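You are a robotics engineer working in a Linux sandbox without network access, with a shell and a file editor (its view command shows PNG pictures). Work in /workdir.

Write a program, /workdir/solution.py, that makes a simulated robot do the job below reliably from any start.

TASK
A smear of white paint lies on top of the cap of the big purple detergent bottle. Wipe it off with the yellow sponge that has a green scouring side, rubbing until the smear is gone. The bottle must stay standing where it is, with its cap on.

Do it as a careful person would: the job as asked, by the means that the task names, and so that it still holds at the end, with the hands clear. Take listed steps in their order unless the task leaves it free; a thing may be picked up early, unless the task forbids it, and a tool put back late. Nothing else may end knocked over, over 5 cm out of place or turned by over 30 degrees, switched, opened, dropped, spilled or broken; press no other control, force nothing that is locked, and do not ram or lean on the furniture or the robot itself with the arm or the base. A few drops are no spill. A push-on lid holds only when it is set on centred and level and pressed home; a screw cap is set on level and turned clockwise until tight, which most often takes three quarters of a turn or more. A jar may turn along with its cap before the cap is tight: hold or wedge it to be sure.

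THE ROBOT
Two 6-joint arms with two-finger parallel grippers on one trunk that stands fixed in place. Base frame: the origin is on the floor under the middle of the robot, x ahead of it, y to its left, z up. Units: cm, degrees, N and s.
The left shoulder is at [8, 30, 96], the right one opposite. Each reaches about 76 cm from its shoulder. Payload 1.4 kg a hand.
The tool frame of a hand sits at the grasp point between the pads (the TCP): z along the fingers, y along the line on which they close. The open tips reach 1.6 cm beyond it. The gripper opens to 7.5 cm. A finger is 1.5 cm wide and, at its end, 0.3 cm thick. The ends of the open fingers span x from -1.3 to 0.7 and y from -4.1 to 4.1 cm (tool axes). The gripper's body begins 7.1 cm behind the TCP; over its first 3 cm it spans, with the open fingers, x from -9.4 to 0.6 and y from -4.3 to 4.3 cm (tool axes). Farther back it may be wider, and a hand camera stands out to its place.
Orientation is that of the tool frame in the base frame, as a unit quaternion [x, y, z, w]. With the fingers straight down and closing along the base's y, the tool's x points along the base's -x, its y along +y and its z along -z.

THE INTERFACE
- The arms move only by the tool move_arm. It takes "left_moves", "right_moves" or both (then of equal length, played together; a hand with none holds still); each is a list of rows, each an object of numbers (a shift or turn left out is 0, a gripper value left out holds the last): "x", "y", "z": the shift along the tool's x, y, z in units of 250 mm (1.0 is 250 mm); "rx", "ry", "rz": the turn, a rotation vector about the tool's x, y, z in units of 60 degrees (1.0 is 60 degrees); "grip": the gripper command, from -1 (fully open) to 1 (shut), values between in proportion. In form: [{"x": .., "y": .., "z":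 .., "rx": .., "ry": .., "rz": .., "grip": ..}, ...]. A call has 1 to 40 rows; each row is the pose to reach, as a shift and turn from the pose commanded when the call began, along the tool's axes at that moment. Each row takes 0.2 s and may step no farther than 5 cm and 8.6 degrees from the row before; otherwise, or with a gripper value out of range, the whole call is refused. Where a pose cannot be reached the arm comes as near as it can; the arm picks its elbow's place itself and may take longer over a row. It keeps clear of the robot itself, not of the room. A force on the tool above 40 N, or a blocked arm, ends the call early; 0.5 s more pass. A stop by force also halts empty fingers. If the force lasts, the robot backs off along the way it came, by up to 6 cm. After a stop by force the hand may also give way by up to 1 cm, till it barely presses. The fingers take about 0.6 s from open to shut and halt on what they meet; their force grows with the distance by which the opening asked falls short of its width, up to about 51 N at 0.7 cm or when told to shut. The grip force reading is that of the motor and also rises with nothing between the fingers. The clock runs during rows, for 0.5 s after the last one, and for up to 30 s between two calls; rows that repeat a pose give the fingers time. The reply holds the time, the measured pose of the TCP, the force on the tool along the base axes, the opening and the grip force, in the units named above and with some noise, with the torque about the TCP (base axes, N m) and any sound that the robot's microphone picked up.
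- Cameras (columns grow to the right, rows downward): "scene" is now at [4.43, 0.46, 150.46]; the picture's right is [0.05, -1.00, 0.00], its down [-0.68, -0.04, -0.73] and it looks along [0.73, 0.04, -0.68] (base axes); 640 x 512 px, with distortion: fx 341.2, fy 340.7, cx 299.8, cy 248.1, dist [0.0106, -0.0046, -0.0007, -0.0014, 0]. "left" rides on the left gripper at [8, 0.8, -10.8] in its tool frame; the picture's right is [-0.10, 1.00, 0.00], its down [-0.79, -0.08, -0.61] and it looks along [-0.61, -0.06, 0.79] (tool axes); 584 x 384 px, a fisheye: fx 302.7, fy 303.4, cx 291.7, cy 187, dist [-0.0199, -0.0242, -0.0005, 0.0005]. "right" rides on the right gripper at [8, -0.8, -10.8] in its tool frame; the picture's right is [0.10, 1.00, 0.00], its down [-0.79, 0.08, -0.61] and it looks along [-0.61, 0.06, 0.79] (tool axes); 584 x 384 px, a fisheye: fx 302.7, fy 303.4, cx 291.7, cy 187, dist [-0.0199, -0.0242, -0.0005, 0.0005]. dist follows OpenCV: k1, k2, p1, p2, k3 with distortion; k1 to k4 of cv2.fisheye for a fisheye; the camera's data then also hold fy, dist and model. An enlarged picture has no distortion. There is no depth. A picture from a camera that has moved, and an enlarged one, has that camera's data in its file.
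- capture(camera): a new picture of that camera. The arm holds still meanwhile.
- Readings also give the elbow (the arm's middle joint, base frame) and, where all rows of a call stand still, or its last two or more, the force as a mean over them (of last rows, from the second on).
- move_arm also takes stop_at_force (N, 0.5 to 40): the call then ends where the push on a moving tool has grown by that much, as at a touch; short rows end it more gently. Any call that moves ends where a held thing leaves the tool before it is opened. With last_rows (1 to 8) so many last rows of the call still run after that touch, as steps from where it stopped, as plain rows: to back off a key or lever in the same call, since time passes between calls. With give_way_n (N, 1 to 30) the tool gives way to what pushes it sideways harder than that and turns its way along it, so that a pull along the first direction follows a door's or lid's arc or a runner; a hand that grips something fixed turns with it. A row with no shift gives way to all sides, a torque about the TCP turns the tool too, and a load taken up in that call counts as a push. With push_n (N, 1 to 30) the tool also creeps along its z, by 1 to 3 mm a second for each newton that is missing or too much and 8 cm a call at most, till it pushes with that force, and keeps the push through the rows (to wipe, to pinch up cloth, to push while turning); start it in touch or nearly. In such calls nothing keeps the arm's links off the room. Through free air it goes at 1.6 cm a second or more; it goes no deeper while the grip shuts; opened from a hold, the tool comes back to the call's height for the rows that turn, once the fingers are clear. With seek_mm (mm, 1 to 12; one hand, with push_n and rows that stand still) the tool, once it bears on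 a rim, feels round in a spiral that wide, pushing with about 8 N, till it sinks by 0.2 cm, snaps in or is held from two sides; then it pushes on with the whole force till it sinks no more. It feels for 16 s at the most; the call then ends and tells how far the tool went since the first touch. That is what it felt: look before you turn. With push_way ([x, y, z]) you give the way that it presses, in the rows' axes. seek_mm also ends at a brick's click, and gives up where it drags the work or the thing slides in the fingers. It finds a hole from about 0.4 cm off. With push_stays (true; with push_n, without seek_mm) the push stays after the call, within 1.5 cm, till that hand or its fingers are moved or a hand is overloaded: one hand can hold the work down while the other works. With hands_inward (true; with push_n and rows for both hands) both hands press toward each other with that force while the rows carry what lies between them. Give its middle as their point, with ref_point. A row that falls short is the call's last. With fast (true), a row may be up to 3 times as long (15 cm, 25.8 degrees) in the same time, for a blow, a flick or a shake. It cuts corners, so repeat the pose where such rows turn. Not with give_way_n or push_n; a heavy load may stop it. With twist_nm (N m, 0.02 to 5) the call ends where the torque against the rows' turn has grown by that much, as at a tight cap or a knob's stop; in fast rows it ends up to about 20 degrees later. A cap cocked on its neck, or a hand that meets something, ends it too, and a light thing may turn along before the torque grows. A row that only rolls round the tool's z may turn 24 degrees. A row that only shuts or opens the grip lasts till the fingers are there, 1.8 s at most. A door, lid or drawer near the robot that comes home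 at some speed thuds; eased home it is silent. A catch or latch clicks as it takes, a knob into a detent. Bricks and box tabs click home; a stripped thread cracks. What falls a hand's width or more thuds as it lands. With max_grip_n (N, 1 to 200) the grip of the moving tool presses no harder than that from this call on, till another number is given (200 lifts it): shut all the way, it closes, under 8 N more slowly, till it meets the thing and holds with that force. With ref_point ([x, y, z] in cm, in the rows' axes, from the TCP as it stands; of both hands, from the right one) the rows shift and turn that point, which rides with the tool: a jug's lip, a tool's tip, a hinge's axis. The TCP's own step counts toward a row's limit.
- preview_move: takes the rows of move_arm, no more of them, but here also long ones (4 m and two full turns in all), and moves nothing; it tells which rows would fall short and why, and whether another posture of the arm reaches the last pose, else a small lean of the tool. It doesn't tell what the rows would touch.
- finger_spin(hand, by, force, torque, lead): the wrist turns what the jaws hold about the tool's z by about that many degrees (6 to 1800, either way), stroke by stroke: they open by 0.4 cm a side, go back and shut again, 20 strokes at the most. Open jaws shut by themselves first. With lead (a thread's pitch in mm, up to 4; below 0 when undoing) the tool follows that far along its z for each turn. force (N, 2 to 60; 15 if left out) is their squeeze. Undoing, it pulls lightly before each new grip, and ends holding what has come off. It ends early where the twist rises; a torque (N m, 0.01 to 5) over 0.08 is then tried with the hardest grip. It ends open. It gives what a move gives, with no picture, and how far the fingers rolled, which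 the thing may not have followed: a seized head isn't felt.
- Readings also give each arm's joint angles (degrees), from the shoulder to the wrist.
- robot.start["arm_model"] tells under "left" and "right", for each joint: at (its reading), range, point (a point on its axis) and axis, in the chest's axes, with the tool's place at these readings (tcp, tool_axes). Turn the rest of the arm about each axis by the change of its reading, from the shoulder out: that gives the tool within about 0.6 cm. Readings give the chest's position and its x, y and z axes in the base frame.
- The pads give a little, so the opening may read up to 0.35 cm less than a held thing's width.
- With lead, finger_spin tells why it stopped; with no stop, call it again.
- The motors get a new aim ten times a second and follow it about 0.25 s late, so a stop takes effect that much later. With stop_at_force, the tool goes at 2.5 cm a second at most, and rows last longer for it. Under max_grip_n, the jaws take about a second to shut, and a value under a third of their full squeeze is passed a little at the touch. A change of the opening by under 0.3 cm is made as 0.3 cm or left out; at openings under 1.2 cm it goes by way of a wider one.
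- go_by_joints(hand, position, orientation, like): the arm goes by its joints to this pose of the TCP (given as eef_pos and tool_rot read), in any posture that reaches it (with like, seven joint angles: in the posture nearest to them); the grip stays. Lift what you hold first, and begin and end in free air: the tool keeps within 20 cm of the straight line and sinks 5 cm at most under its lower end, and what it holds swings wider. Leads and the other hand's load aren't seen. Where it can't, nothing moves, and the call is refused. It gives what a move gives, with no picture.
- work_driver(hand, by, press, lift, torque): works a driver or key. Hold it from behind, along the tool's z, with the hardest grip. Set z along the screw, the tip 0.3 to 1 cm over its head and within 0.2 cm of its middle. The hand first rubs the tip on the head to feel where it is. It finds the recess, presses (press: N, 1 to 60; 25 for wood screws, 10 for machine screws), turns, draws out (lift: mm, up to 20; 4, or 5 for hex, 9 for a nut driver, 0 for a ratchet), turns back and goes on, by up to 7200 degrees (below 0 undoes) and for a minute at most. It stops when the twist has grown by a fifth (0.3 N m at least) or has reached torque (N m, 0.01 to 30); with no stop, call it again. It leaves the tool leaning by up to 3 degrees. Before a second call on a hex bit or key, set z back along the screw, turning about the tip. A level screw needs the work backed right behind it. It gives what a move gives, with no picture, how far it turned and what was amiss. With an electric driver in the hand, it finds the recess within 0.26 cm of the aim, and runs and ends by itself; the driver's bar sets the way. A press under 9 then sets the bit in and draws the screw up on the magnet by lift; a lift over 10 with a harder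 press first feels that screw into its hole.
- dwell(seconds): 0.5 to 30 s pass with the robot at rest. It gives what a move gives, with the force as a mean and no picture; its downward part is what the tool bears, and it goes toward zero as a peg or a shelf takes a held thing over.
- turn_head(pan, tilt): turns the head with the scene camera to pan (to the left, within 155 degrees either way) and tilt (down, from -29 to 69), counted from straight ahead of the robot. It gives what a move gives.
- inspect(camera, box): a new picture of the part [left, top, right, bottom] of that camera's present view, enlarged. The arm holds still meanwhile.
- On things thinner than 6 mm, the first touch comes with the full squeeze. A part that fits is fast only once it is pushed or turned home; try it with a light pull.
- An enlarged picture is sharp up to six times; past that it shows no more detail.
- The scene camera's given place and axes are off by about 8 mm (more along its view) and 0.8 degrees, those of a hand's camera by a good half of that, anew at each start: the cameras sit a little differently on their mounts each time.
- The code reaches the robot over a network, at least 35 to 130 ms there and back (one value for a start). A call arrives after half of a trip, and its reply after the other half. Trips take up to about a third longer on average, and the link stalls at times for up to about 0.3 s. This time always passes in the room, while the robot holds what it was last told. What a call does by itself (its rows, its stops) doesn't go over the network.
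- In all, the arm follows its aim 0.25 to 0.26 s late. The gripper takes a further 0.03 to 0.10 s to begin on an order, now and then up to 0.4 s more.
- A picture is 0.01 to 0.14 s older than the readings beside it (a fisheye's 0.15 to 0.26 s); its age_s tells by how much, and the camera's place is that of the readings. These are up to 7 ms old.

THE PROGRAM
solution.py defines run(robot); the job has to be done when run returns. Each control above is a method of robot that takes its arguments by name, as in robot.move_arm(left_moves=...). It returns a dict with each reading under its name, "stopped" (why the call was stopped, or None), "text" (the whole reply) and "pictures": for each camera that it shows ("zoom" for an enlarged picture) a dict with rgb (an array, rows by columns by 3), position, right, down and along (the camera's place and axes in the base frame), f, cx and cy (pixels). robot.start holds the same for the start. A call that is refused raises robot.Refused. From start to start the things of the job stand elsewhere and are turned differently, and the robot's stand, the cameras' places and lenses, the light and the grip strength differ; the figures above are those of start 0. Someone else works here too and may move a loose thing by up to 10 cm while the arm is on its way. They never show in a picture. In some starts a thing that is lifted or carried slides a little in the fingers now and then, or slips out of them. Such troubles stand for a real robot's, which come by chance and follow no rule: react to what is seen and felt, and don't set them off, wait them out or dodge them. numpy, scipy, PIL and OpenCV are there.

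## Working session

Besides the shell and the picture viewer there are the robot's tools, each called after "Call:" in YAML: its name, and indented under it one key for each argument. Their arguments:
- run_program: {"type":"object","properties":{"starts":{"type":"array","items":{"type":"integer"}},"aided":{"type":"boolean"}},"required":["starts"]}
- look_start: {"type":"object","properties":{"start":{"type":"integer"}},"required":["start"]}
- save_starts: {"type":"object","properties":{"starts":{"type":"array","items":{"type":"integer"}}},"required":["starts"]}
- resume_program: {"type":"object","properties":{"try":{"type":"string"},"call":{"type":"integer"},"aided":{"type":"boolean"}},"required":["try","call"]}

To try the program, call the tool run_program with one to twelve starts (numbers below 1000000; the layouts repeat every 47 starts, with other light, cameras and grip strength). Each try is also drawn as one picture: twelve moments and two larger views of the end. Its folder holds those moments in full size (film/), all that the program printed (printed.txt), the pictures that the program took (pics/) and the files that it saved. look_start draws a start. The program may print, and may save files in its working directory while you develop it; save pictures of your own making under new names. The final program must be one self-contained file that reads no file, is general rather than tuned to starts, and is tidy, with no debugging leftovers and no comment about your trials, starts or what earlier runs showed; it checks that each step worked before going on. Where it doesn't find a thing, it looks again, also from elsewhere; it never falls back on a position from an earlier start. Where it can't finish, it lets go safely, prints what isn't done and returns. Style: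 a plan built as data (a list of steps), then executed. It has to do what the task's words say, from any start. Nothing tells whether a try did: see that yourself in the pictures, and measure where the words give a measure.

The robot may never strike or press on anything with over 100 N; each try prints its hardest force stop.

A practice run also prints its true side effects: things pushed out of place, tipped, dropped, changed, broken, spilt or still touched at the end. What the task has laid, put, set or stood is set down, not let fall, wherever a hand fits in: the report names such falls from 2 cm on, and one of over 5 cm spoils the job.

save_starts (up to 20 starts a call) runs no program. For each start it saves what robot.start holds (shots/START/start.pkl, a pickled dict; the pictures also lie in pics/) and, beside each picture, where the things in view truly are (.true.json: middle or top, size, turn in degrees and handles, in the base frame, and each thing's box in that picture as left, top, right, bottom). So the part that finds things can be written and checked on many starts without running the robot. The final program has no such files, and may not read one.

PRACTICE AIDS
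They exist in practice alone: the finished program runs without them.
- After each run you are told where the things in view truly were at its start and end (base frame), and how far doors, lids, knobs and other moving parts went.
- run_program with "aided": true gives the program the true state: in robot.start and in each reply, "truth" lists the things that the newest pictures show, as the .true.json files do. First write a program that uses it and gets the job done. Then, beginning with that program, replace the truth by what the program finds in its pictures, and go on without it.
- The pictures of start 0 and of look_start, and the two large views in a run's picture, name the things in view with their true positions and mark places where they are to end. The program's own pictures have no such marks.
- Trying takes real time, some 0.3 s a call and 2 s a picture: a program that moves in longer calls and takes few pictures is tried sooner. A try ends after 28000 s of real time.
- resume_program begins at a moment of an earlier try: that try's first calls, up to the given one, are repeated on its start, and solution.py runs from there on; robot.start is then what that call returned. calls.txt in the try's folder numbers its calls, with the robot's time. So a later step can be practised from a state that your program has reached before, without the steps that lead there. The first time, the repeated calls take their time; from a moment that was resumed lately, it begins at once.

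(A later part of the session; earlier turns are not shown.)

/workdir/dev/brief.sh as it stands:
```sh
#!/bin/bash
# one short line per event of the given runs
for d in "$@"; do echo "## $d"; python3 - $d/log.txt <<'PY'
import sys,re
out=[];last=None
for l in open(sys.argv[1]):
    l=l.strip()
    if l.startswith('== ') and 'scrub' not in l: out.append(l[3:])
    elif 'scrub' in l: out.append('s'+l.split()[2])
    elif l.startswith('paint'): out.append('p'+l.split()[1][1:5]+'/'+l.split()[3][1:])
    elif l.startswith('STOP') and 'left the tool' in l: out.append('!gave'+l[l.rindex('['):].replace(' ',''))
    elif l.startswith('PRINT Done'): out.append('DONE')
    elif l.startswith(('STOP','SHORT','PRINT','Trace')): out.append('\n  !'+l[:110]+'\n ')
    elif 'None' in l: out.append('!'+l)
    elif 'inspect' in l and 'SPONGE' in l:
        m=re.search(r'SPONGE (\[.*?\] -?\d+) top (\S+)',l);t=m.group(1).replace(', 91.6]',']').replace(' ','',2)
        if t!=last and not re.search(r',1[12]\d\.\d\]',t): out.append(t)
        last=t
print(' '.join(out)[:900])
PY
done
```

Call:
run_program:
  starts: [0,8,1,5,19,29,40,45,53,57,48,52]
  aided: true

```text
start 0: the program ran to its end; ended at 130 s after 106 calls; force stops 0; side effects: none; picture: runs/017_start0/film.png
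truly, at the start (base frame, cm): sponge middle [53.5, 18.3, 91.6]; canvas patch middle [61.7, -27.7, 90.1], its own corners [[69.5, -36.0, 90.7], [70.0, -20.4, 90.1], [54.3, -19.7, 90.2], [53.8, -35.4, 90.1]], 100% lying open; laundry detergent middle [60.0, -5.0, 104.1], turned 90.0 degrees; acrylic paints drawer middle [63.9, -50.5, 70.3], slid to 0.0 (shut 0.0, open 35.0); dye bottle middle [59.0, 18.8, 56.2], turned -92.0 degrees; mixing dish middle [76.0, 7.0, 91.0], turned 90.0 degrees; lid middle [60.0, -5.0, 116.6], turned 90.0 degrees; teaspoon middle [80.0, -13.0, 90.7], turned 90.0 degrees
truly, at the end (base frame, cm): sponge middle [53.5, 17.8, 91.6]; canvas patch middle [61.7, -27.7, 90.1], its own corners [[69.5, -36.0, 90.7], [70.0, -20.4, 90.1], [54.3, -19.7, 90.2], [53.8, -35.4, 90.1]], 100% lying open; laundry detergent middle [60.0, -5.0, 104.1], turned 90.0 degrees; lid middle [60.0, -5.0, 116.6], turned 90.0 degrees
truly, parts that move: acrylic paints drawer slides from 0 (shut) to 350 (open) mm: 0 at the start, 0 to 0 on the way, 0 at the end; dyes cupboard door turns from 0 (shut) to 100 (open) degrees: 0 at the start, 0 to 0 on the way, 0 at the end; small spray bottle trigger turns from 0 (shut) to 20 (open) degrees: -0 at the start, -0 to -0 on the way, -0 at the end
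Done: the cap is clean and the sponge is laid down.

start 8: the program ran to its end; ended at 135 s after 106 calls; force stops 0; side effects: none; picture: runs/017_start8/film.png
truly, at the start (base frame, cm): sponge middle [67.3, 16.4, 91.6]; canvas patch middle [66.7, -27.7, 90.1], its own corners [[74.5, -36.0, 90.7], [75.0, -20.4, 90.1], [59.3, -19.7, 90.2], [58.8, -35.4, 90.1]], 100% lying open; laundry detergent middle [65.0, -5.0, 104.1], turned 90.0 degrees; acrylic paints drawer middle [68.9, -50.5, 70.3], slid to 0.0 (shut 0.0, open 35.0)
truly, at the end (base frame, cm): sponge middle [67.4, 16.3, 91.6]; canvas patch middle [66.7, -27.7, 90.1], its own corners [[74.5, -36.0, 90.7], [75.0, -20.4, 90.1], [59.3, -19.7, 90.2], [58.8, -35.4, 90.1]], 100% lying open; laundry detergent middle [65.0, -5.0, 104.1], turned 90.0 degrees; lid middle [65.0, -5.0, 116.6], turned 90.0 degrees
truly, parts that move: acrylic paints drawer slides from 0 (shut) to 350 (open) mm: 0 at the start, 0 to 0 on the way, 0 at the end; small spray bottle trigger turns from 0 (shut) to 20 (open) degrees: -0 at the start, -0 to -0 on the way, -0 at the end; dyes cupboard door turns from 0 (shut) to 100 (open) degrees: 0 at the start, 0 to 0 on the way, 0 at the end
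Done: the cap is clean and the sponge is laid down.

start 1: the program ran to its end; ended at 163 s after 124 calls; force stops 0; side effects: none; picture: runs/017_start1/film.png
truly, at the start (base frame, cm): sponge middle [62.2, 10.7, 91.6]; canvas patch middle [56.7, -37.7, 90.1], its own corners [[64.5, -46.0, 90.7], [65.0, -30.4, 90.1], [49.3, -29.7, 90.2], [48.8, -45.4, 90.1]], 100% lying open; laundry detergent middle [55.0, -15.0, 104.1], turned 90.0 degrees; lid middle [55.0, -15.0, 116.6], turned 90.0 degrees
truly, at the end (base frame, cm): sponge middle [62.8, 11.3, 91.6]; canvas patch middle [56.7, -37.7, 90.1], its own corners [[64.5, -46.0, 90.7], [65.0, -30.4, 90.1], [49.3, -29.7, 90.2], [48.8, -45.4, 90.1]], 100% lying open; laundry detergent middle [55.0, -15.0, 104.1], turned 91.0 degrees; lid middle [55.0, -15.0, 116.6], turned 91.0 degrees; teaspoon middle [75.0, -23.0, 90.7], turned 90.0 degrees
truly, parts that move: small spray bottle trigger turns from 0 (shut) to 20 (open) degrees: -0 at the start, -0 to -0 on the way, -0 at the end; dyes cupboard door turns from 0 (shut) to 100 (open) degrees: 0 at the start, 0 to 0 on the way, 0 at the end
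Done: the cap is clean and the sponge is laid down.

start 5: the program ran to its end; ended at 130 s after 106 calls; force stops 0; side effects: none; picture: runs/017_start5/film.png
truly, at the start (base frame, cm): sponge middle [63.4, 10.4, 91.6]; canvas patch middle [66.7, -32.7, 90.1], its own corners [[74.5, -41.0, 90.7], [75.0, -25.4, 90.1], [59.3, -24.7, 90.2], [58.8, -40.4, 90.1]], 100% lying open; laundry detergent middle [65.0, -10.0, 104.1], turned 90.0 degrees; acrylic paints drawer middle [68.9, -55.5, 70.3], slid to 0.0 (shut 0.0, open 35.0); lid middle [65.0, -10.0, 116.6], turned 90.0 degrees
truly, at the end (base frame, cm): sponge middle [63.9, 10.6, 91.6]; canvas patch middle [66.7, -32.7, 90.1], its own corners [[74.5, -41.0, 90.7], [75.0, -25.4, 90.1], [59.3, -24.7, 90.2], [58.8, -40.4, 90.1]], 100% lying open; laundry detergent middle [65.0, -10.0, 104.1], turned 90.0 degrees; lid middle [65.0, -10.0, 116.6], turned 90.0 degrees
truly, parts that move: acrylic paints drawer slides from 0 (shut) to 350 (open) mm: 0 at the start, 0 to 0 on the way, 0 at the end; small spray bottle trigger turns from 0 (shut) to 20 (open) degrees: -0 at the start, -0 to -0 on the way, -0 at the end; dyes cupboard door turns from 0 (shut) to 100 (open) degrees: 0 at the start, 0 to 0 on the way, 0 at the end
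Done: the cap is clean and the sponge is laid down.

start 19: the program ran to its end; ended at 113 s after 93 calls; force stops 0; side effects: none; picture: runs/017_start19/film.png
truly, at the start (base frame, cm): sponge middle [63.9, 6.2, 91.6]; canvas patch middle [66.7, -32.7, 90.1], its own corners [[74.5, -41.0, 90.7], [75.0, -25.4, 90.1], [59.3, -24.7, 90.2], [58.8, -40.4, 90.1]], 100% lying open; laundry detergent middle [65.0, -10.0, 104.1], turned 90.0 degrees; acrylic paints drawer middle [68.9, -55.5, 70.3], slid to 0.0 (shut 0.0, open 35.0); lid middle [65.0, -10.0, 116.6], turned 90.0 degrees
truly, at the end (base frame, cm): sponge middle [63.8, 6.1, 91.6]; canvas patch middle [66.7, -32.7, 90.1], its own corners [[74.5, -41.0, 90.7], [75.0, -25.4, 90.1], [59.3, -24.7, 90.2], [58.8, -40.4, 90.1]], 100% lying open; laundry detergent middle [65.0, -10.0, 104.1], turned 90.0 degrees; lid middle [65.0, -10.0, 116.6], turned 90.0 degrees
truly, parts that move: acrylic paints drawer slides from 0 (shut) to 350 (open) mm: 0 at the start, 0 to 0 on the way, 0 at the end; small spray bottle trigger turns from 0 (shut) to 20 (open) degrees: -0 at the start, -0 to -0 on the way, -0 at the end; dyes cupboard door turns from 0 (shut) to 100 (open) degrees: 0 at the start, 0 to 0 on the way, 0 at the end
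Done: the cap is clean and the sponge is laid down.

start 29: the program ran to its end; ended at 157 s after 121 calls; force stops 0; side effects: none; picture: runs/017_start29/film.png
truly, at the start (base frame, cm): sponge middle [52.4, 2.9, 91.6]; canvas patch middle [61.7, -37.7, 90.1], its own corners [[69.5, -46.0, 90.7], [70.0, -30.4, 90.1], [54.3, -29.7, 90.2], [53.8, -45.4, 90.1]], 100% lying open; laundry detergent middle [60.0, -15.0, 104.1], turned 90.0 degrees; lid middle [60.0, -15.0, 116.6], turned 90.0 degrees; teaspoon middle [80.0, -23.0, 90.7], turned 90.0 degrees; acrylic paints drawer middle [63.9, -60.5, 70.3], slid to 0.0 (shut 0.0, open 35.0); dye bottle middle [59.0, 8.8, 56.2], turned -92.0 degrees
truly, at the end (base frame, cm): sponge middle [52.8, 4.0, 91.6]; canvas patch middle [61.7, -37.7, 90.1], its own corners [[69.5, -46.0, 90.7], [70.0, -30.4, 90.1], [54.3, -29.7, 90.2], [53.8, -45.4, 90.1]], 100% lying open; laundry detergent middle [60.0, -15.0, 104.1], turned 90.0 degrees; lid middle [60.0, -15.0, 116.6], turned 90.0 degrees
truly, parts that move: acrylic paints drawer slides from 0 (shut) to 350 (open) mm: 0 at the start, 0 to 0 on the way, 0 at the end; dyes cupboard door turns from 0 (shut) to 100 (open) degrees: 0 at the start, 0 to 0 on the way, 0 at the end
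Done: the cap is clean and the sponge is laid down.

start 40: the program ran to its end; ended at 135 s after 107 calls; force stops 0; side effects: none; picture: runs/017_start40/film.png
truly, at the start (base frame, cm): sponge middle [55.6, 4.3, 91.6]; canvas patch middle [66.7, -37.7, 90.1], its own corners [[74.5, -46.0, 90.7], [75.0, -30.4, 90.1], [59.3, -29.7, 90.2], [58.8, -45.4, 90.1]], 100% lying open; laundry detergent middle [65.0, -15.0, 104.1], turned 90.0 degrees; lid middle [65.0, -15.0, 116.6], turned 90.0 degrees
truly, at the end (base frame, cm): sponge middle [56.0, 4.9, 91.6]; canvas patch middle [66.7, -37.7, 90.1], its own corners [[74.5, -46.0, 90.7], [75.0, -30.4, 90.1], [59.3, -29.7, 90.2], [58.8, -45.4, 90.1]], 100% lying open; laundry detergent middle [65.0, -15.0, 104.1], turned 90.0 degrees; lid middle [65.0, -15.0, 116.6], turned 90.0 degrees
truly, parts that move: dyes cupboard door turns from 0 (shut) to 100 (open) degrees: 0 at the start, 0 to 0 on the way, 0 at the end
Done: the cap is clean and the sponge is laid down.

start 45: the program ran to its end; ended at 125 s after 94 calls; force stops 0; side effects: none; picture: runs/017_start45/film.png
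truly, at the start (base frame, cm): sponge middle [47.7, 5.6, 91.6]; canvas patch middle [56.7, -32.7, 90.1], its own corners [[64.5, -41.0, 90.7], [65.0, -25.4, 90.1], [49.3, -24.7, 90.2], [48.8, -40.4, 90.1]], 100% lying open; laundry detergent middle [55.0, -10.0, 104.1], turned 90.0 degrees; dye bottle middle [54.0, 13.8, 56.2], turned -92.0 degrees; mixing dish middle [71.0, 2.0, 91.0], turned 90.0 degrees; acrylic paints drawer middle [58.9, -55.5, 70.3], slid to 0.0 (shut 0.0, open 35.0); lid middle [55.0, -10.0, 116.6], turned 90.0 degrees
truly, at the end (base frame, cm): sponge middle [47.9, 5.4, 91.6]; canvas patch middle [56.7, -32.7, 90.1], its own corners [[64.5, -41.0, 90.7], [65.0, -25.4, 90.1], [49.3, -24.7, 90.2], [48.8, -40.4, 90.1]], 100% lying open; laundry detergent middle [55.0, -10.0, 104.1], turned 90.0 degrees; lid middle [55.0, -10.0, 116.6], turned 90.0 degrees; teaspoon middle [75.0, -18.0, 90.7], turned 90.0 degrees; acrylic paints drawer middle [58.9, -55.5, 70.3], slid to 0.0 (shut 0.0, open 35.0)
truly, parts that move: acrylic paints drawer slides from 0 (shut) to 350 (open) mm: 0 at the start, 0 to 0 on the way, 0 at the end; dyes cupboard door turns from 0 (shut) to 100 (open) degrees: 0 at the start, 0 to 0 on the way, 0 at the end
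Done: the cap is clean and the sponge is laid down.

start 53: the program ran to its end; ended at 159 s after 122 calls; force stops 0; side effects: none; picture: runs/017_start53/film.png
truly, at the start (base frame, cm): sponge middle [52.5, 18.2, 91.6]; canvas patch middle [61.7, -27.7, 90.1], its own corners [[69.5, -36.0, 90.7], [70.0, -20.4, 90.1], [54.3, -19.7, 90.2], [53.8, -35.4, 90.1]], 100% lying open; laundry detergent middle [60.0, -5.0, 104.1], turned 90.0 degrees; acrylic paints drawer middle [63.9, -50.5, 70.3], slid to 0.0 (shut 0.0, open 35.0); dye bottle middle [59.0, 18.8, 56.2], turned -92.0 degrees; mixing dish middle [76.0, 7.0, 91.0], turned 90.0 degrees; lid middle [60.0, -5.0, 116.6], turned 90.0 degrees; teaspoon middle [80.0, -13.0, 90.7], turned 90.0 degrees
truly, at the end (base frame, cm): sponge middle [52.7, 17.9, 91.6]; canvas patch middle [61.7, -27.7, 90.1], its own corners [[69.5, -36.0, 90.7], [70.0, -20.4, 90.1], [54.3, -19.7, 90.2], [53.8, -35.4, 90.1]], 100% lying open; laundry detergent middle [60.0, -5.0, 104.1], turned 90.0 degrees; lid middle [60.0, -5.0, 116.6], turned 90.0 degrees
truly, parts that move: acrylic paints drawer slides from 0 (shut) to 350 (open) mm: 0 at the start, 0 to 0 on the way, 0 at the end; dyes cupboard door turns from 0 (shut) to 100 (open) degrees: 0 at the start, 0 to 0 on the way, 0 at the end
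Done: the cap is clean and the sponge is laid down.

start 57: the program ran to its end; ended at 115 s after 94 calls; force stops 0; side effects: none; picture: runs/017_start57/film.png
truly, at the start (base frame, cm): sponge middle [51.6, 16.1, 91.6]; canvas patch middle [61.7, -32.7, 90.1], its own corners [[69.5, -41.0, 90.7], [70.0, -25.4, 90.1], [54.3, -24.7, 90.2], [53.8, -40.4, 90.1]], 100% lying open; laundry detergent middle [60.0, -10.0, 104.1], turned 90.0 degrees; acrylic paints drawer middle [63.9, -55.5, 70.3], slid to 0.0 (shut 0.0, open 35.0); lid middle [60.0, -10.0, 116.6], turned 90.0 degrees; dye bottle middle [59.0, 13.8, 56.2], turned -92.0 degrees; teaspoon middle [80.0, -18.0, 90.7], turned 90.0 degrees
truly, at the end (base frame, cm): sponge middle [52.0, 16.4, 91.6]; canvas patch middle [61.7, -32.7, 90.1], its own corners [[69.5, -41.0, 90.7], [70.0, -25.4, 90.1], [54.3, -24.7, 90.2], [53.8, -40.4, 90.1]], 100% lying open; laundry detergent middle [60.0, -10.0, 104.1], turned 90.0 degrees; lid middle [60.0, -10.0, 116.6], turned 90.0 degrees
truly, parts that move: acrylic paints drawer slides from 0 (shut) to 350 (open) mm: 0 at the start, 0 to 0 on the way, 0 at the end; dyes cupboard door turns from 0 (shut) to 100 (open) degrees: 0 at the start, 0 to 0 on the way, 0 at the end
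Done: the cap is clean and the sponge is laid down.

start 48: the program ran to its end; ended at 155 s after 119 calls; force stops 0; side effects: none; picture: runs/017_start48/film.png
truly, at the start (base frame, cm): sponge middle [62.2, 10.7, 91.6]; canvas patch middle [56.7, -37.7, 90.1], its own corners [[64.5, -46.0, 90.7], [65.0, -30.4, 90.1], [49.3, -29.7, 90.2], [48.8, -45.4, 90.1]], 100% lying open; laundry detergent middle [55.0, -15.0, 104.1], turned 90.0 degrees; lid middle [55.0, -15.0, 116.6], turned 90.0 degrees
truly, at the end (base frame, cm): sponge middle [63.4, 10.9, 91.6]; canvas patch middle [56.7, -37.7, 90.1], its own corners [[64.5, -46.0, 90.7], [65.0, -30.4, 90.1], [49.3, -29.7, 90.2], [48.8, -45.4, 90.1]], 100% lying open; laundry detergent middle [55.0, -15.0, 104.1], turned 90.0 degrees; lid middle [55.0, -15.0, 116.6], turned 90.0 degrees; teaspoon middle [75.0, -23.0, 90.7], turned 90.0 degrees
truly, parts that move: small spray bottle trigger turns from 0 (shut) to 20 (open) degrees: -0 at the start, -0 to -0 on the way, -0 at the end; dyes cupboard door turns from 0 (shut) to 100 (open) degrees: 0 at the start, 0 to 0 on the way, 0 at the end
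Done: the cap is clean and the sponge is laid down.

start 52: the program ran to its end; ended at 117 s after 94 calls; force stops 0; side effects: none; picture: runs/017_start52/film.png
truly, at the start (base frame, cm): sponge middle [63.4, 10.4, 91.6]; canvas patch middle [66.7, -32.7, 90.1], its own corners [[74.5, -41.0, 90.7], [75.0, -25.4, 90.1], [59.3, -24.7, 90.2], [58.8, -40.4, 90.1]], 100% lying open; laundry detergent middle [65.0, -10.0, 104.1], turned 90.0 degrees; acrylic paints drawer middle [68.9, -55.5, 70.3], slid to 0.0 (shut 0.0, open 35.0); lid middle [65.0, -10.0, 116.6], turned 90.0 degrees
truly, at the end (base frame, cm): sponge middle [63.5, 11.0, 91.6]; canvas patch middle [66.7, -32.7, 90.1], its own corners [[74.5, -41.0, 90.7], [75.0, -25.4, 90.1], [59.3, -24.7, 90.2], [58.8, -40.4, 90.1]], 100% lying open; laundry detergent middle [65.0, -10.0, 104.1], turned 90.0 degrees; lid middle [65.0, -10.0, 116.6], turned 90.0 degrees
truly, parts that move: acrylic paints drawer slides from 0 (shut) to 350 (open) mm: 0 at the start, 0 to 0 on the way, 0 at the end; small spray bottle trigger turns from 0 (shut) to 20 (open) degrees: -0 at the start, -0 to -0 on the way, -0 at the end; dyes cupboard door turns from 0 (shut) to 100 (open) degrees: 0 at the start, 0 to 0 on the way, 0 at the end
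Done: the cap is clean and the sponge is laid down.
```

```bash
cd /workdir/runs; ../dev/brief.sh 017_*
```

```text
## 017_start0
[53.5,18.3]88 p.940/.464 tips r0 t60 p2 [52.2,19.2]-38 lift_over [51.9,14.6]10 [52.0,14.5,91.7] 11 p.939/.445 s1.0 p.280/.135 s1.0 p.000/.053 s1.0 p.000/.043 [53.8,14.5]11 lift_over [53.5,17.8]-73 p.000/.042 DONE
## 017_start1
[62.2,10.7]-86 p.935/.460 tips r0 t60 p2 [61.1,11.3]-30 lift_over 
  !SHORT row 1 (row 1: the arm can't take that pose from this posture; short by 0.0 cm and 3.0 degrees)
  [47.2,3.9]4 [47.2,4.1,91.7] 7 p.929/.441 s1.0 p.221/.121 s1.0 p.000/.054 s1.0 p.000/.046 [48.8,3.6]6 !fit_sponge None lift_over [62.3,11.1]-57 !fit_sponge None tips r0 t-30 p0 [62.8,11.3]-79 !fit_sponge None p.000/.046 DONE
## 017_start19
[63.9,6.2]7 p.945/.475 lift_over [57.0,6.9]9 [57.0,6.9,91.7] 8 p.943/.454 s1.0 p.240/.144 s1.0 p.000/.055 s1.0 p.000/.046 [57.4,6.4]10 lift_over [63.8,6.1]-2 p.000/.046 DONE
## 017_start29
[52.4,2.9]69 !fit_sponge None p.946/.469 tips r0 t60 p2 [51.1,3.0]-57 !fit_sponge None lift_over [51.5,2.2]10 [51.5,2.6,91.8] 10 p.943/.447 s1.0 p.231/.143 s1.0 p.000/.053 s1.0 p.000/.047 [52.1,2.6]12 lift_over [52.4,3.6]-72 tips r0 t-39 p0 [52.8,4.0]74 p.000/.048 DONE
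## 017_start40
[55.6,4.3]-78 p.956/.481 tips r0 t51 p2 [54.7,4.5]-26 lift_over !gave[4.46,5.7,7.49,0.0] [56.6,3.6]10 !gave[7.46,0.1,4.62,8.1] [56.8,3.6,91.8] 10 p.953/.460 s1.0 p.205/.132 s1.0 p.000/.058 s1.0 p.000/.050 [57.7,3.4]11 lift_over [56.0,4.9]-68 p.000/.051 DONE
## 017_start45
[47.7,5.6]-49 p.931/.461 lift_over !gave[4.46,6.4,7.5,0.0] [46.4,6.4]10 [46.5,6.5,91.7] 11 p.928/.439 s1.0 p.080/.107 s1.0 p.000/.049 s1.0 p.000/.041 [47.7,6.6]10 lift_over [47.9,5.4]-49 p.000/.043 DONE
## 017_start48
[62.2,10.7]-86 p.945/.465 tips r0 t60 p2 [60.5,11.3]-34 lift_over !gave[4.45,5.7,7.5,0.0] [46.1,3.9]10 !gave[7.5,0.1,4.46,8.5] [46.3,4.0,91.8] 11 p.942/.445 s1.0 p.301/.133 s1.0 p.000/.057 s1.0 p.000/.049 [48.0,3.7]12 lift_over !gave[4.39,7.0,7.45,0.1] [62.8,10.7]-55 tips r0 t-31 p0 [63.4,10.9]-78 p.000/.050 DONE
## 017_start5
[63.4,10.4]-52 p.946/.472 tips r0 t32 p4 [60.1,11.5]-20 lift_over [56.7,9.1]9 !gave[7.45,0.1,4.45,9.2] [56.8,9.2,91.8] 8 p.942/.450 s1.0 p.167/.117 s1.0 p.000/.054 s1.0 p.000/.048 [57.4,8.6]15 lift_over [63.9,10.6]-41 p.000/.048 DONE
## 017_start52
[63.4,10.4]-52 p.944/.477 lift_over !gave[4.46,6.1,7.5,0.0] [56.4,8.9]9 !gave[7.47,0.1,4.46,10.3] [56.5,8.8,91.7] 7 p.939/.456 s1.0 p.255/.125 s1.0 p.000/.059 s1.0 p.000/.049 [57.6,8.4]9 lift_over [63.5,11.0]-41 p.000/.050 DONE
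## 017_start53
[52.5,18.2]70 p.941/.467 tips r0 t-60 p2 [50.8,18.6]12 lift_over [51.5,14.2]9 [51.6,14.1,91.7] 9 p.938/.444 s1.0 p.136/.121 s1.0 p.000/.051 s1.0 p.000/.043 [52.0,14.4]10 lift_over [52.5,18.0]36 tips r0 t33 p0 [52.7,17.9]61 p.000/.045 DONE
## 017_start57
[51.6,16.1]23 p.948/.479 lift_over !gave[4.46,6.6,7.49,0.0] [51.1,8.9]10 !gave[7.49,0.0,4.5,7.1] [51.2,9.2,91.8] 10 p.945/.458 s1.0 p.115/.115 s1.0 p.000/.058 s1.0 p.000/.050 [52.1,8.9]10 lift_over [52.0,16.4]19 p.000/.052 DONE
## 017_start8
[67.3,16.4]-45 p.957/.473 tips r0 t32 p4 [64.1,17.3]-16 lift_over [56.9,14.4]9 [57.1,14.3,91.7] 8 p.956/.453 s1.0 p.319/.123 s1.0 p.000/.063 s1.0 p.000/.054 [58.0,13.6]16 lift_over [67.4,16.3]-26 p.000/.055 DONE
```

```bash
cd /workdir/runs; grep -B2 -A5 "fit_sponge None" 017_start1/log.txt | head -9 | cut -c1-130; grep -B2 -A4 "fit_sponge None" 017_start29/log.txt | head -7 | cut -c1-130; grep -B2 -A1 SHORT 017_start1/log.txt | cut -c1-150
cat > ../dev/ends.py <<'EOF'
import sys,glob
from PIL import Image,ImageDraw
ds=sys.argv[1:];W=220;cols=6
M=Image.new('RGB',(W*cols,W*((len(ds)+cols-1)//cols)))
for k,d in enumerate(ds):
    f=sorted(glob.glob(d+'/pics/*_zoom.png'),key=lambda f:int(f.split('/')[-1].split('_')[0]))[-1]
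    im=Image.open(f).convert('RGB').crop((170,150,470,450)).resize((W,W),Image.LANCZOS);ImageDraw.Draw(im).text((3,3),d.split('/')[-1],fill=(255,0,0))
    M.paste(im,(k%cols*W,k//cols*W))
M.save('/workdir/dev/m.jpg',quality=92)
EOF
python3 ../dev/ends.py 017_*
```

```text
  [90] capture scene SPONGE [48.8, 3.6, 91.6] 6 top 93.2 LID [55.0, -15.0, 116.6]
  [91] inspect scene SPONGE [48.8, 3.6, 91.6] 6 top 93.2 LID [55.0, -15.0, 116.6]
     fit_sponge None
  [92] inspect scene SPONGE [48.8, 3.6, 91.6] 6 top 93.2 LID [55.0, -15.0, 116.6]
     fit_sponge [47.5  4.5 91.5] h6.0 up[ 1.6 -0.6 57.3] green up
==== put_back
== lift_over
  [93] t127 l swing goal[ 38.9   3.8 101.4] off[0. 0. 0.] rot[0. 0. 0.] lag[0. 0. 0.] w7.5 g0.0 room8.2
--
  [5] capture scene SPONGE [52.4, 2.9, 91.6] 69 top 93.2 LID [60.0, -15.0, 116.6]
  [6] inspect scene SPONGE [52.4, 2.9, 91.6] 69 top 93.2 LID [60.0, -15.0, 116.6]
     fit_sponge None
  [7] inspect scene SPONGE [52.4, 2.9, 91.6] 69 top 93.2 LID [60.0, -15.0, 116.6]
     fit_sponge [53.9  4.4 92.7] h68.5 up[ 0.7 -0.7 57.3] green up
  [8] capture scene SPONGE [52.4, 2.9, 91.6] 69 top 93.2 LID [60.0, -15.0, 116.6]
  [9] inspect scene SPONGE [52.4, 2.9, 91.6] 69 top 93.2 LID [60.0, -15.0, 116.6]
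  [34] t38 l play goal[44.4  4.6 91.8] off[ 0.4 -0.3  0.4] rot[-0.8 -1.   0. ] lag[ 0.7 -0.3  1. ] w4.6 g4.7 room10.8
  [35] t39 l play goal[44.4  4.6 91.8] off[ 0.4 -0.2  0.3] rot[-0.9 -1.   0.3] lag[ 1.2 -0.5  1.3] w4.6 g5.8 room10.9
  SHORT row 1 (row 1: the arm can't take that pose from this posture; short by 0.0 cm and 3.0 degrees)
  [36] t40 l grip goal[44.9  4.3 92.2] off[0. 0. 0.] rot[0. 0. 0.] lag[0. 0. 0.] w7.5 g0.1 room10.5
```

View /workdir/dev/m.jpg

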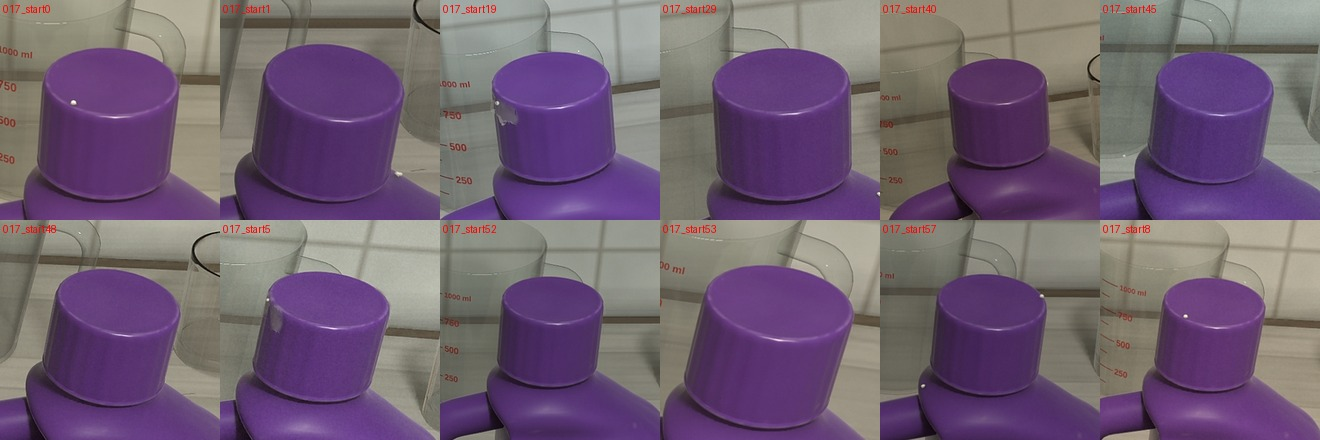

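```bash
cd /workdir/dev; wc -l p1.py p2.py p3.py shim.py; cat p1.py
```

```text
  432 p1.py
  148 p2.py
  370 p3.py
   71 shim.py
 1021 total
"""Wipe the paint off the detergent bottle's cap with the sponge.

The cap is within reach of a nearly level hand only, and a level hand can take the sponge flat
only at the counter's front edge, where its camera hangs clear.  So the left hand brings the sponge
to that edge, the right hand takes it there and rubs the cap, and the sponge goes back the same way.

Units are cm and degrees, in the base frame.  The head camera gives the layout; each hand makes
its last approach by its own camera, because its readings are a centimetre or two off.
"""
from collections import namedtuple

import cv2
import numpy as np
from scipy.optimize import least_squares
from scipy.spatial.transform import Rotation

# Sizes of the things.
SPONGE = np.array([9.4, 6.4, 3.25])
SCOURER = 0.83
CAP_RADIUS, CAP_HEIGHT = 2.8, 4.0
BOTTLE_RADIUS, BOTTLE_HEIGHT = 8.5, 28.6
USUAL_COUNTER_HEIGHT = 90.0

# The arms: link lengths, joint ranges, and the outline of an open finger in the tool frame.
UPPER_ARM, FOREARM, WRIST, PALM, CRANK, ELBOW_KINK = 26.4, 25.23, 7.39, 16.65, 4.35, 13.76
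JOINT_LOW = np.array([-148, -88, -99, 2, -88, 2, -118])
JOINT_HIGH = np.array([173, 118, 99, 175, 88, 178, 118])
FINGER = np.array([[0.37, 4.7, -1.0], [0.62, 3.95, 1.6], [0.47, 3.75, 1.6],
                   [-0.43, 3.75, 1.55], [-2.18, 3.75, -0.5]])
FINGERTIP = np.array([0.4, 0.0, 1.6])
OPEN = 7.5
HOLDING_FORCE = 2.0

UP = np.array([0.0, 0.0, 1.0])
FLAT = np.array([1.0, 1.0, 0.0])


class Trouble(Exception):
    """A step did not come out as it should."""


# ---------------------------------------------------------------- geometry

def norm(v):
    return float(np.linalg.norm(v))


def unit(v):
    return np.asarray(v, float) / max(norm(v), 1e-9)


def wrap(angle, period=360):
    return (angle + period / 2) % period - period / 2


def toward(heading):
    return np.array([np.cos(np.radians(heading)), np.sin(np.radians(heading)), 0.0])


def heading_of(v):
    return float(np.degrees(np.arctan2(v[1], v[0])))


def rotation(degrees):
    return Rotation.from_rotvec(np.asarray(degrees, float), degrees=True).as_matrix()


def turn_of(R):
    return Rotation.from_matrix(R).as_rotvec(degrees=True)


def aim(heading, pitch, roll=0):
    """Tool axes with the fingers toward heading and pitched below level; at no roll the camera is underneath."""
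    return rotation(heading * UP) @ rotation([0, 90 + pitch, 0]) @ rotation([0, 0, roll])


def between(a, b, step=3.0, turn=7.0):
    """Poses along the straight line from pose a to pose b, without a."""
    swivel = turn_of(a[1].T @ b[1])
    n = int(max(1, np.ceil(norm(b[0] - a[0]) / step), np.ceil(norm(swivel) / turn)))
    return [(a[0] + (b[0] - a[0]) * k / n, a[1] @ rotation(swivel * k / n)) for k in range(1, n + 1)]


# ---------------------------------------------------------------- pictures

def lens(cam):
    K = np.array([[cam["f"], 0, cam["cx"]], [0, cam.get("fy", cam["f"]), cam["cy"]], [0, 0, 1.0]])
    axes = np.array([cam["right"], cam["down"], cam["along"]], float)
    return K, np.array(cam.get("dist", np.zeros(4)), float), axes


def project(cam, points):
    points = np.asarray(points, float)
    K, k, axes = lens(cam)
    d = (points.reshape(-1, 3) - cam["position"]) @ axes.T
    if cam.get("model") == "fisheye":
        r = np.hypot(d[:, 0], d[:, 1]) + 1e-9
        t = np.minimum(np.arctan2(r, d[:, 2]), 1.4)
        xy = d[:, :2] * (t * np.polyval([*k[::-1], 1], t * t) / r)[:, None]
    else:
        xy = d[:, :2] / np.maximum(d[:, 2:], 1e-3)
        q = np.minimum((xy ** 2).sum(1), 3)
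        xy = xy * (1 + k[0] * q + k[1] * q * q)[:, None]
    return (xy * np.diag(K)[:2] + K[:2, 2]).reshape(points.shape[:-1] + (2,))


def rays(cam, pixels):
    K, k, axes = lens(cam)
    model = cv2.fisheye if cam.get("model") == "fisheye" else cv2
    xy = model.undistortPoints(np.asarray(pixels, float).reshape(-1, 1, 2), K, k).reshape(-1, 2)
    d = np.c_[xy, np.ones(len(xy))] @ axes
    return d / np.linalg.norm(d, axis=1, keepdims=True)


def at_height(cam, pixel, z):
    d = rays(cam, pixel)[0]
    return cam["position"] + d * (z - cam["position"][2]) / min(d[2], -1e-3)


def pick_pixels(image, pixels):
    pixels = pixels.astype(np.float32)
    return cv2.remap(image, pixels[..., 0], pixels[..., 1], cv2.INTER_LINEAR)


def colour_cast(cam):
    if "cast" in cam:
        return cam["cast"]
    p = cam["rgb"][::4, ::4].reshape(-1, 3).astype(float)
    top = p.max(1)
    grey = p[(top > 70) & (top < 245) & (p.min(1) > 0.72 * top)]
    return np.median(grey / grey.mean(1, keepdims=True), axis=0) if len(grey) > 200 else np.ones(3)


def facing(cam, point, radius, size=400):
    """The picture redrawn upright and undistorted, showing the given radius around a point."""
    along = unit(point - cam["position"])
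    right = unit(np.cross(along, UP))
    down = np.cross(along, right)
    f = size / 2 / min(radius / norm(point - cam["position"]), 1.2)
    u, v = np.meshgrid(*[(np.arange(size) - size / 2) / f] * 2)
    sights = cam["position"] + along + u[..., None] * right + v[..., None] * down
    return dict(rgb=pick_pixels(cam["rgb"], project(cam, sights)), cast=colour_cast(cam),
                position=cam["position"], right=right, down=down, along=along,
                f=f, cx=size / 2, cy=size / 2)


def excess(a, b):
    return (a - b) / (a + b + 10)


def colours(cam, blur=1.2):
    r, g, b = cv2.split(cv2.GaussianBlur((cam["rgb"] / colour_cast(cam)).astype(np.float32), (0, 0), blur))
    green = (excess(g, r) > 0.05) & (excess(g, b) > 0.035)
    yellow = (excess(g, b) > 0.2) & (excess(r, g) < 0.36 * excess(g, b)) & ~green
    return dict(green=green, yellow=yellow, purple=(excess(b, g) > 0.06) & (excess(r, g) > 0.02))


def grow(mask, k):
    return cv2.dilate(mask.astype(np.uint8), cv2.getStructuringElement(cv2.MORPH_ELLIPSE, (2 * k + 1,) * 2)) > 0


def shrink(mask, k):
    return ~grow(~mask, k)


def blobs(mask, least):
    """The connected parts of a mask, largest first."""
    _, labels, stats, _ = cv2.connectedComponentsWithStats(mask.astype(np.uint8))
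    return [labels == i for i in np.argsort(-stats[:, 4]) if i and stats[i, 4] >= least]


def middle(mask):
    return np.argwhere(mask).mean(0)[::-1]


def outline(view, mask, skip=False, step=4):
    """Pixels along a mask's border, other than at the picture's rim or where skip is set."""
    skip = skip | grow(view["rgb"].max(2) == 0, 4)
    chains = cv2.findContours(mask.astype(np.uint8), cv2.RETR_EXTERNAL, cv2.CHAIN_APPROX_NONE)[0]
    p = np.vstack(chains)[::step, 0] if chains else np.zeros((0, 2), int)
    return p[~skip[p[:, 1], p[:, 0]]].astype(float)


def silhouette(view, solid):
    mask = np.zeros(view["rgb"].shape[:2], np.uint8)
    corners = np.clip(project(view, solid), -5e3, 5e3).round().astype(np.int32)
    cv2.fillConvexPoly(mask, cv2.convexHull(corners), 1)
    return mask > 0


def off_silhouette(view, solid, pixels):
    """How far pixels lie outside the silhouette of a convex solid."""
    uv = project(view, solid)
    hull = uv[cv2.convexHull(uv.astype(np.float32), returnPoints=False)[:, 0]]
    edge = np.roll(hull, -1, 0) - hull
    normal = np.c_[edge[:, 1], -edge[:, 0]] / (np.linalg.norm(edge, axis=1, keepdims=True) + 1e-12)
    return (pixels @ normal.T - (normal * hull).sum(1)).max(1)


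def fit_pose(misfit, p, R, spread):
    """The pose near (p, R) with the least misfit, and the share of the outline that it explains."""
    def pose(x):
        return p + x[:3], rotation(x[3:]) @ R

    def cost(x, soft, stiffness):
        return np.r_[soft * np.arcsinh(misfit(*pose(x)) / soft), x / spread * np.repeat([1, stiffness], 3)]

    x = np.zeros(6)
    for stage in ((5.0, 300), (2.0, 8), (0.6, 1)):
        x = least_squares(cost, x, args=stage, x_scale=[1, 1, 1, 10, 10, 10], max_nfev=25).x
    return (*pose(x), float(np.mean(abs(misfit(*pose(x))) < 3.5)))


def rounded_slab(low, high, length, width, corner, bevels):
    """Points on a box with rounded corners and bevelled lower and upper edges."""
    a = np.radians(np.linspace(0, 90, 5 if corner < 1 else 13))
    under, over = bevels
    rings = [(low, under), (low + 0.3 * under, 0.3 * under), (low + under, 0),
             (high - over, 0), (high - 0.3 * over, 0.3 * over), (high, over)]
    return np.unique(np.vstack([
        np.c_[sx * (length / 2 - corner + (corner - inset) * np.cos(a)),
              sy * (width / 2 - corner + (corner - inset) * np.sin(a)), np.full(len(a), z)]
        for z, inset in rings for sx in (1, -1) for sy in (1, -1)]).round(4), axis=0)


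# ---------------------------------------------------------------- finding the things

HALF = SPONGE / 2
SEAM = HALF[2] - SCOURER
SPONGE_SOLID = rounded_slab(-HALF[2], HALF[2], *SPONGE[:2], 0.75, (0.15, 0.25))
GREEN_SOLID = rounded_slab(SEAM, HALF[2], *SPONGE[:2], 0.75, (0.0, 0.25))
YELLOW_SOLID = rounded_slab(-HALF[2], SEAM, *SPONGE[:2], 0.75, (0.15, 0.0))
CAP_SOLID = rounded_slab(-CAP_HEIGHT, 0, 2 * CAP_RADIUS, 2 * CAP_RADIUS, CAP_RADIUS, (0.0, 0.2))
LIES = {"green up": np.eye(3), "yellow up": rotation([180, 0, 0]),
        "on its side": rotation([90, 0, 0]), "on its end": rotation([0, 90, 0])}


class Sponge(namedtuple("Sponge", "p R lie")):
    """The sponge's middle, its axes (length, width, toward the green side) and how it lies."""

    @property
    def ground(self):
        """Axes of its footprint: along, across, up."""
        return self.R @ LIES[self.lie].T

    @property
    def heading(self):
        return heading_of(self.ground[:, 0])

    @property
    def height(self):
        return float(abs(LIES[self.lie][2]) @ SPONGE)

    @property
    def end(self):
        """The point near the top of the end that faces the robot."""
        return self.p - HALF[0] * toward(wrap(self.heading, 180)) + SEAM * UP


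def sponge_spots(cam, counter):
    """Places on the counter where a wide picture shows something like the sponge, best first."""
    c = colours(cam, 0.6)
    spots = []
    for mask in blobs(shrink(grow(c["green"] | c["yellow"], 1), 1), 30)[:25]:
        p = at_height(cam, middle(mask), counter + 2)
        area = mask.sum() * ((p - cam["position"]) @ cam["along"] / cam["f"]) ** 2
        yellow = c["yellow"][mask].mean()
        if 12 < area < 130 and yellow > 0.03 and 25 < p[0] < 100 and abs(p[1]) < 75:
            spots.append((abs(np.log(area / 60)) + (yellow > 0.97), p))
    return [p for _, p in sorted(spots, key=lambda spot: spot[0])]


def sponge_mask(view, c):
    n = len(view["rgb"])
    core = np.hypot(*(np.indices((n, n)) - n / 2)) < n / 4.5
    parts = [m for m in blobs(shrink(grow(c["green"] | c["yellow"], 2), 2), n * n / 400)
             if (m & core).any() and (m & c["yellow"]).any()]
    return max(parts, key=lambda m: (m & core).sum(), default=None)


def green_in_front(cam, p, R):
    return (cam["position"] - p) @ R[:, 2] > SEAM


def likeness(view, c, mask, p, R):
    """How well a sponge at this pose matches the mask and its two colours, from 0 to 1."""
    whole = silhouette(view, SPONGE_SOLID @ R.T + p) & (view["rgb"].max(2) > 0)
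    if green_in_front(view, p, R):
        green = silhouette(view, GREEN_SOLID @ R.T + p)
    else:
        green = ~silhouette(view, YELLOW_SOLID @ R.T + p)
    return (whole & mask & (green == c["green"])).sum() / max((whole | mask).sum(), 1)


def guess_sponge(cam, spot, counter):
    """A rough pose for the sponge near a spot, from trying each way that it can lie."""
    view = facing(cam, spot, 9, 120)
    c = colours(view, 0.6)
    mask = sponge_mask(view, c)
    if mask is None:
        return None
    guesses = []
    for lie, R in LIES.items():
        p = at_height(view, middle(mask), counter + abs(R[2]) @ HALF)
        guesses += [Sponge(p, rotation(yaw * UP) @ R, lie)
                    for yaw in range(0, 180 if lie.endswith("up") else 360, 15)]
    return max(guesses, key=lambda s: likeness(view, c, mask, s.p, s.R))


def fit_sponge(cam, guess, tilt=4.0):
    """The sponge's exact pose near a guess, or None."""
    view = facing(cam, guess.p, 8.5)
    c = colours(view)
    mask = sponge_mask(view, c)
    if mask is None:
        return None
    rim = outline(view, mask)
    seam = outline(view, c["green"] & mask, ~grow(c["yellow"] & mask, 3) | ~shrink(mask, 4))
    if len(rim) < 30:
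        return None
    layer = GREEN_SOLID if green_in_front(cam, guess.p, guess.R) else YELLOW_SOLID

    def misfit(p, R):
        return np.r_[off_silhouette(view, SPONGE_SOLID @ R.T + p, rim),
                     off_silhouette(view, layer @ R.T + p, seam)]

    p, R, share = fit_pose(misfit, guess.p, guess.R, [6, 6, 6, tilt, tilt, 90])
    return Sponge(p, R, guess.lie) if share > 0.7 and likeness(view, c, mask, p, R) > 0.75 else None


def lined_up(view, solid, p, mask):
    """The place p shifted across the view till the solid's top there is on the top of a mask."""
    scale = view["f"] / norm(p - view["position"])
    y, x = np.nonzero(mask)
    crown = x[y < y.min() + CAP_RADIUS * scale]
    uv = project(view, solid + p)
    sideways = (crown.min() + crown.max() - uv[:, 0].min() - uv[:, 0].max()) / 2
    return p + (sideways * view["right"] + (y.min() - uv[:, 1].min()) * view["down"]) / scale


def fit_end(cam, sponge):
    """Where a camera below the counter's top sees the sponge's near end, or None.

    Only the yellow is used, and not its foot, which the counter hides."""
    view = facing(cam, sponge.end, 9)
    c = colours(view)
    solid = YELLOW_SOLID @ sponge.R.T + sponge.p - sponge.end
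    for mask in blobs(grow(shrink(c["yellow"], 2), 2), 800)[:2]:
        foot = mask & ~np.roll(mask, -6, 0) & np.roll(mask, 6, 1) & np.roll(mask, -6, 1)
        rim = outline(view, mask, grow(foot, 7), step=2)
        if len(rim) > 50:
            p, _, share = fit_pose(lambda p, R: off_silhouette(view, solid @ R.T + p, rim),
                                   lined_up(view, solid, sponge.end, mask), np.eye(3), [3, 3, 3, 3, 2, 2])
            if share > 0.8:
                return p
    return None


def cap_spot(cam, counter):
    """Roughly where a wide picture shows the top of the largest purple thing."""
    for mask in blobs(colours(cam, 0.6)["purple"], 800)[:1]:
        pixels = np.argwhere(mask)[:, ::-1]
        top = pixels[np.argsort(-rays(cam, pixels)[:, 2])[:12]]
        if top[:, 1].min() > 3:
            p = at_height(cam, top.mean(0), counter + BOTTLE_HEIGHT)
            return p - CAP_RADIUS * unit((p - cam["position"]) * FLAT)
    return None


def fit_cap(cam, guess, tilt=4.0):
    """The middle of the cap's top near a guess, or None."""
    for _ in range(2):
        view = facing(cam, guess - UP, 6.5)
        parts = blobs(shrink(grow(colours(view, 1.6)["purple"], 4), 4), 3000)
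        if not parts:
            return None
        guess = lined_up(view, CAP_SOLID, guess, parts[0])
    from_above = cam["position"][2] > guess[2] + 5
    rim = outline(view, parts[0], step=3)
    rim = rim[rim[:, 1] < project(view, guess - (1.8 if from_above else 2.8) * UP)[1]]
    if len(rim) < 30:
        return None
    p, _, share = fit_pose(lambda p, R: off_silhouette(view, CAP_SOLID @ R.T + p, rim),
                           guess, np.eye(3), [6, 6, 6, tilt, tilt, 1])
    return p if share > 0.75 else None


def paint_on(cam, cap):
    """The share of the cap's top that is paler than its wall, and by how much it is so on average."""
    rgb = cv2.GaussianBlur((cam["rgb"] / colour_cast(cam)).astype(np.float32), (0, 0), 1.0)
    pallor = rgb[..., 1] / (rgb[..., 2] + 1)
    x, y = np.meshgrid(*[np.linspace(-1, 1, 60) * (CAP_RADIUS - 0.5)] * 2)
    front = CAP_RADIUS * unit((cam["position"] - cap) * FLAT)
    wall = pick_pixels(pallor, project(cam, cap + front + np.stack([0 * x, y / 2, x / 3 - 2], -1)))
    top = pick_pixels(pallor, project(cam, cap + np.stack([x, y, 0 * x], -1)))
    top = top[np.hypot(x, y) < CAP_RADIUS - 0.5] - np.median(wall)
    return float(np.mean(top > 0.13)), float(top.mean())


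def fit_edge(cam, point):
    """The point of the counter's front edge beside this one: a bright bevel over a darker face."""
    grey = np.log(cam["rgb"].mean(2).astype(np.float32) + 5)
    x, y = np.meshgrid(np.arange(7, -7, -0.05), np.arange(-9, 9, 0.2), indexing="ij")
    best = (0.0, None)
    for slope in np.arange(-0.1, 0.101, 0.01):
        strip = pick_pixels(grey, project(cam, point + np.stack([x + slope * y, y, 0 * x], -1)))
        shade = np.median(strip, axis=1)
        for i in range(10, len(shade) - 26):
            score = shade[i - 2:i + 1].mean() - 0.3 * shade[i - 10:i - 5].mean() - 0.7 * shade[i + 6:i + 26].max()
            if score > best[0] and shade[i - 10:i + 26].min() > 3.5:
                best = (score, point + [x[i, 0], 0, 0])
    return best[1] if best[0] > 0.025 else None


def fit_mount(cam, p, R):
    """How far from their place (tool axes) a hand's camera sees the open fingers, or None."""
    grey = np.log(cv2.GaussianBlur(cam["rgb"].mean(2).astype(np.float32), (0, 0), 1.0) + 10)
    points, normals = [], []
    for side in (1, -1):
        corners = p + (FINGER * [1, side, 1]) @ R.T
        for a, b, n in zip(corners, corners[1:], (10, 3, 3, 10)):
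            along = unit(project(cam, b) - project(cam, a))
            points += [a + (b - a) * (k + 0.5) / n for k in range(n)]
            normals += [side * np.array([-along[1], along[0]])] * n
    points, normals, shift = np.array(points), np.array(normals), np.zeros(3)
    for n, step, gap in ((12, 0.15, 3.0), (4, 0.06, 1.5), (3, 0.02, 1.0)):
        shifts = shift + np.stack(np.meshgrid(*[np.arange(-n, n + 1) * step] * 3), -1).reshape(-1, 3)
        uv = project(cam, points + (shifts @ R.T)[:, None])
        contrast = pick_pixels(grey, uv + gap * normals) - pick_pixels(grey, uv - gap * normals)
        score = np.clip(contrast, -0.2, 0.5).mean(1)
        shift = shifts[score.argmax()]
    return shift if score.max() > 0.25 else None
```

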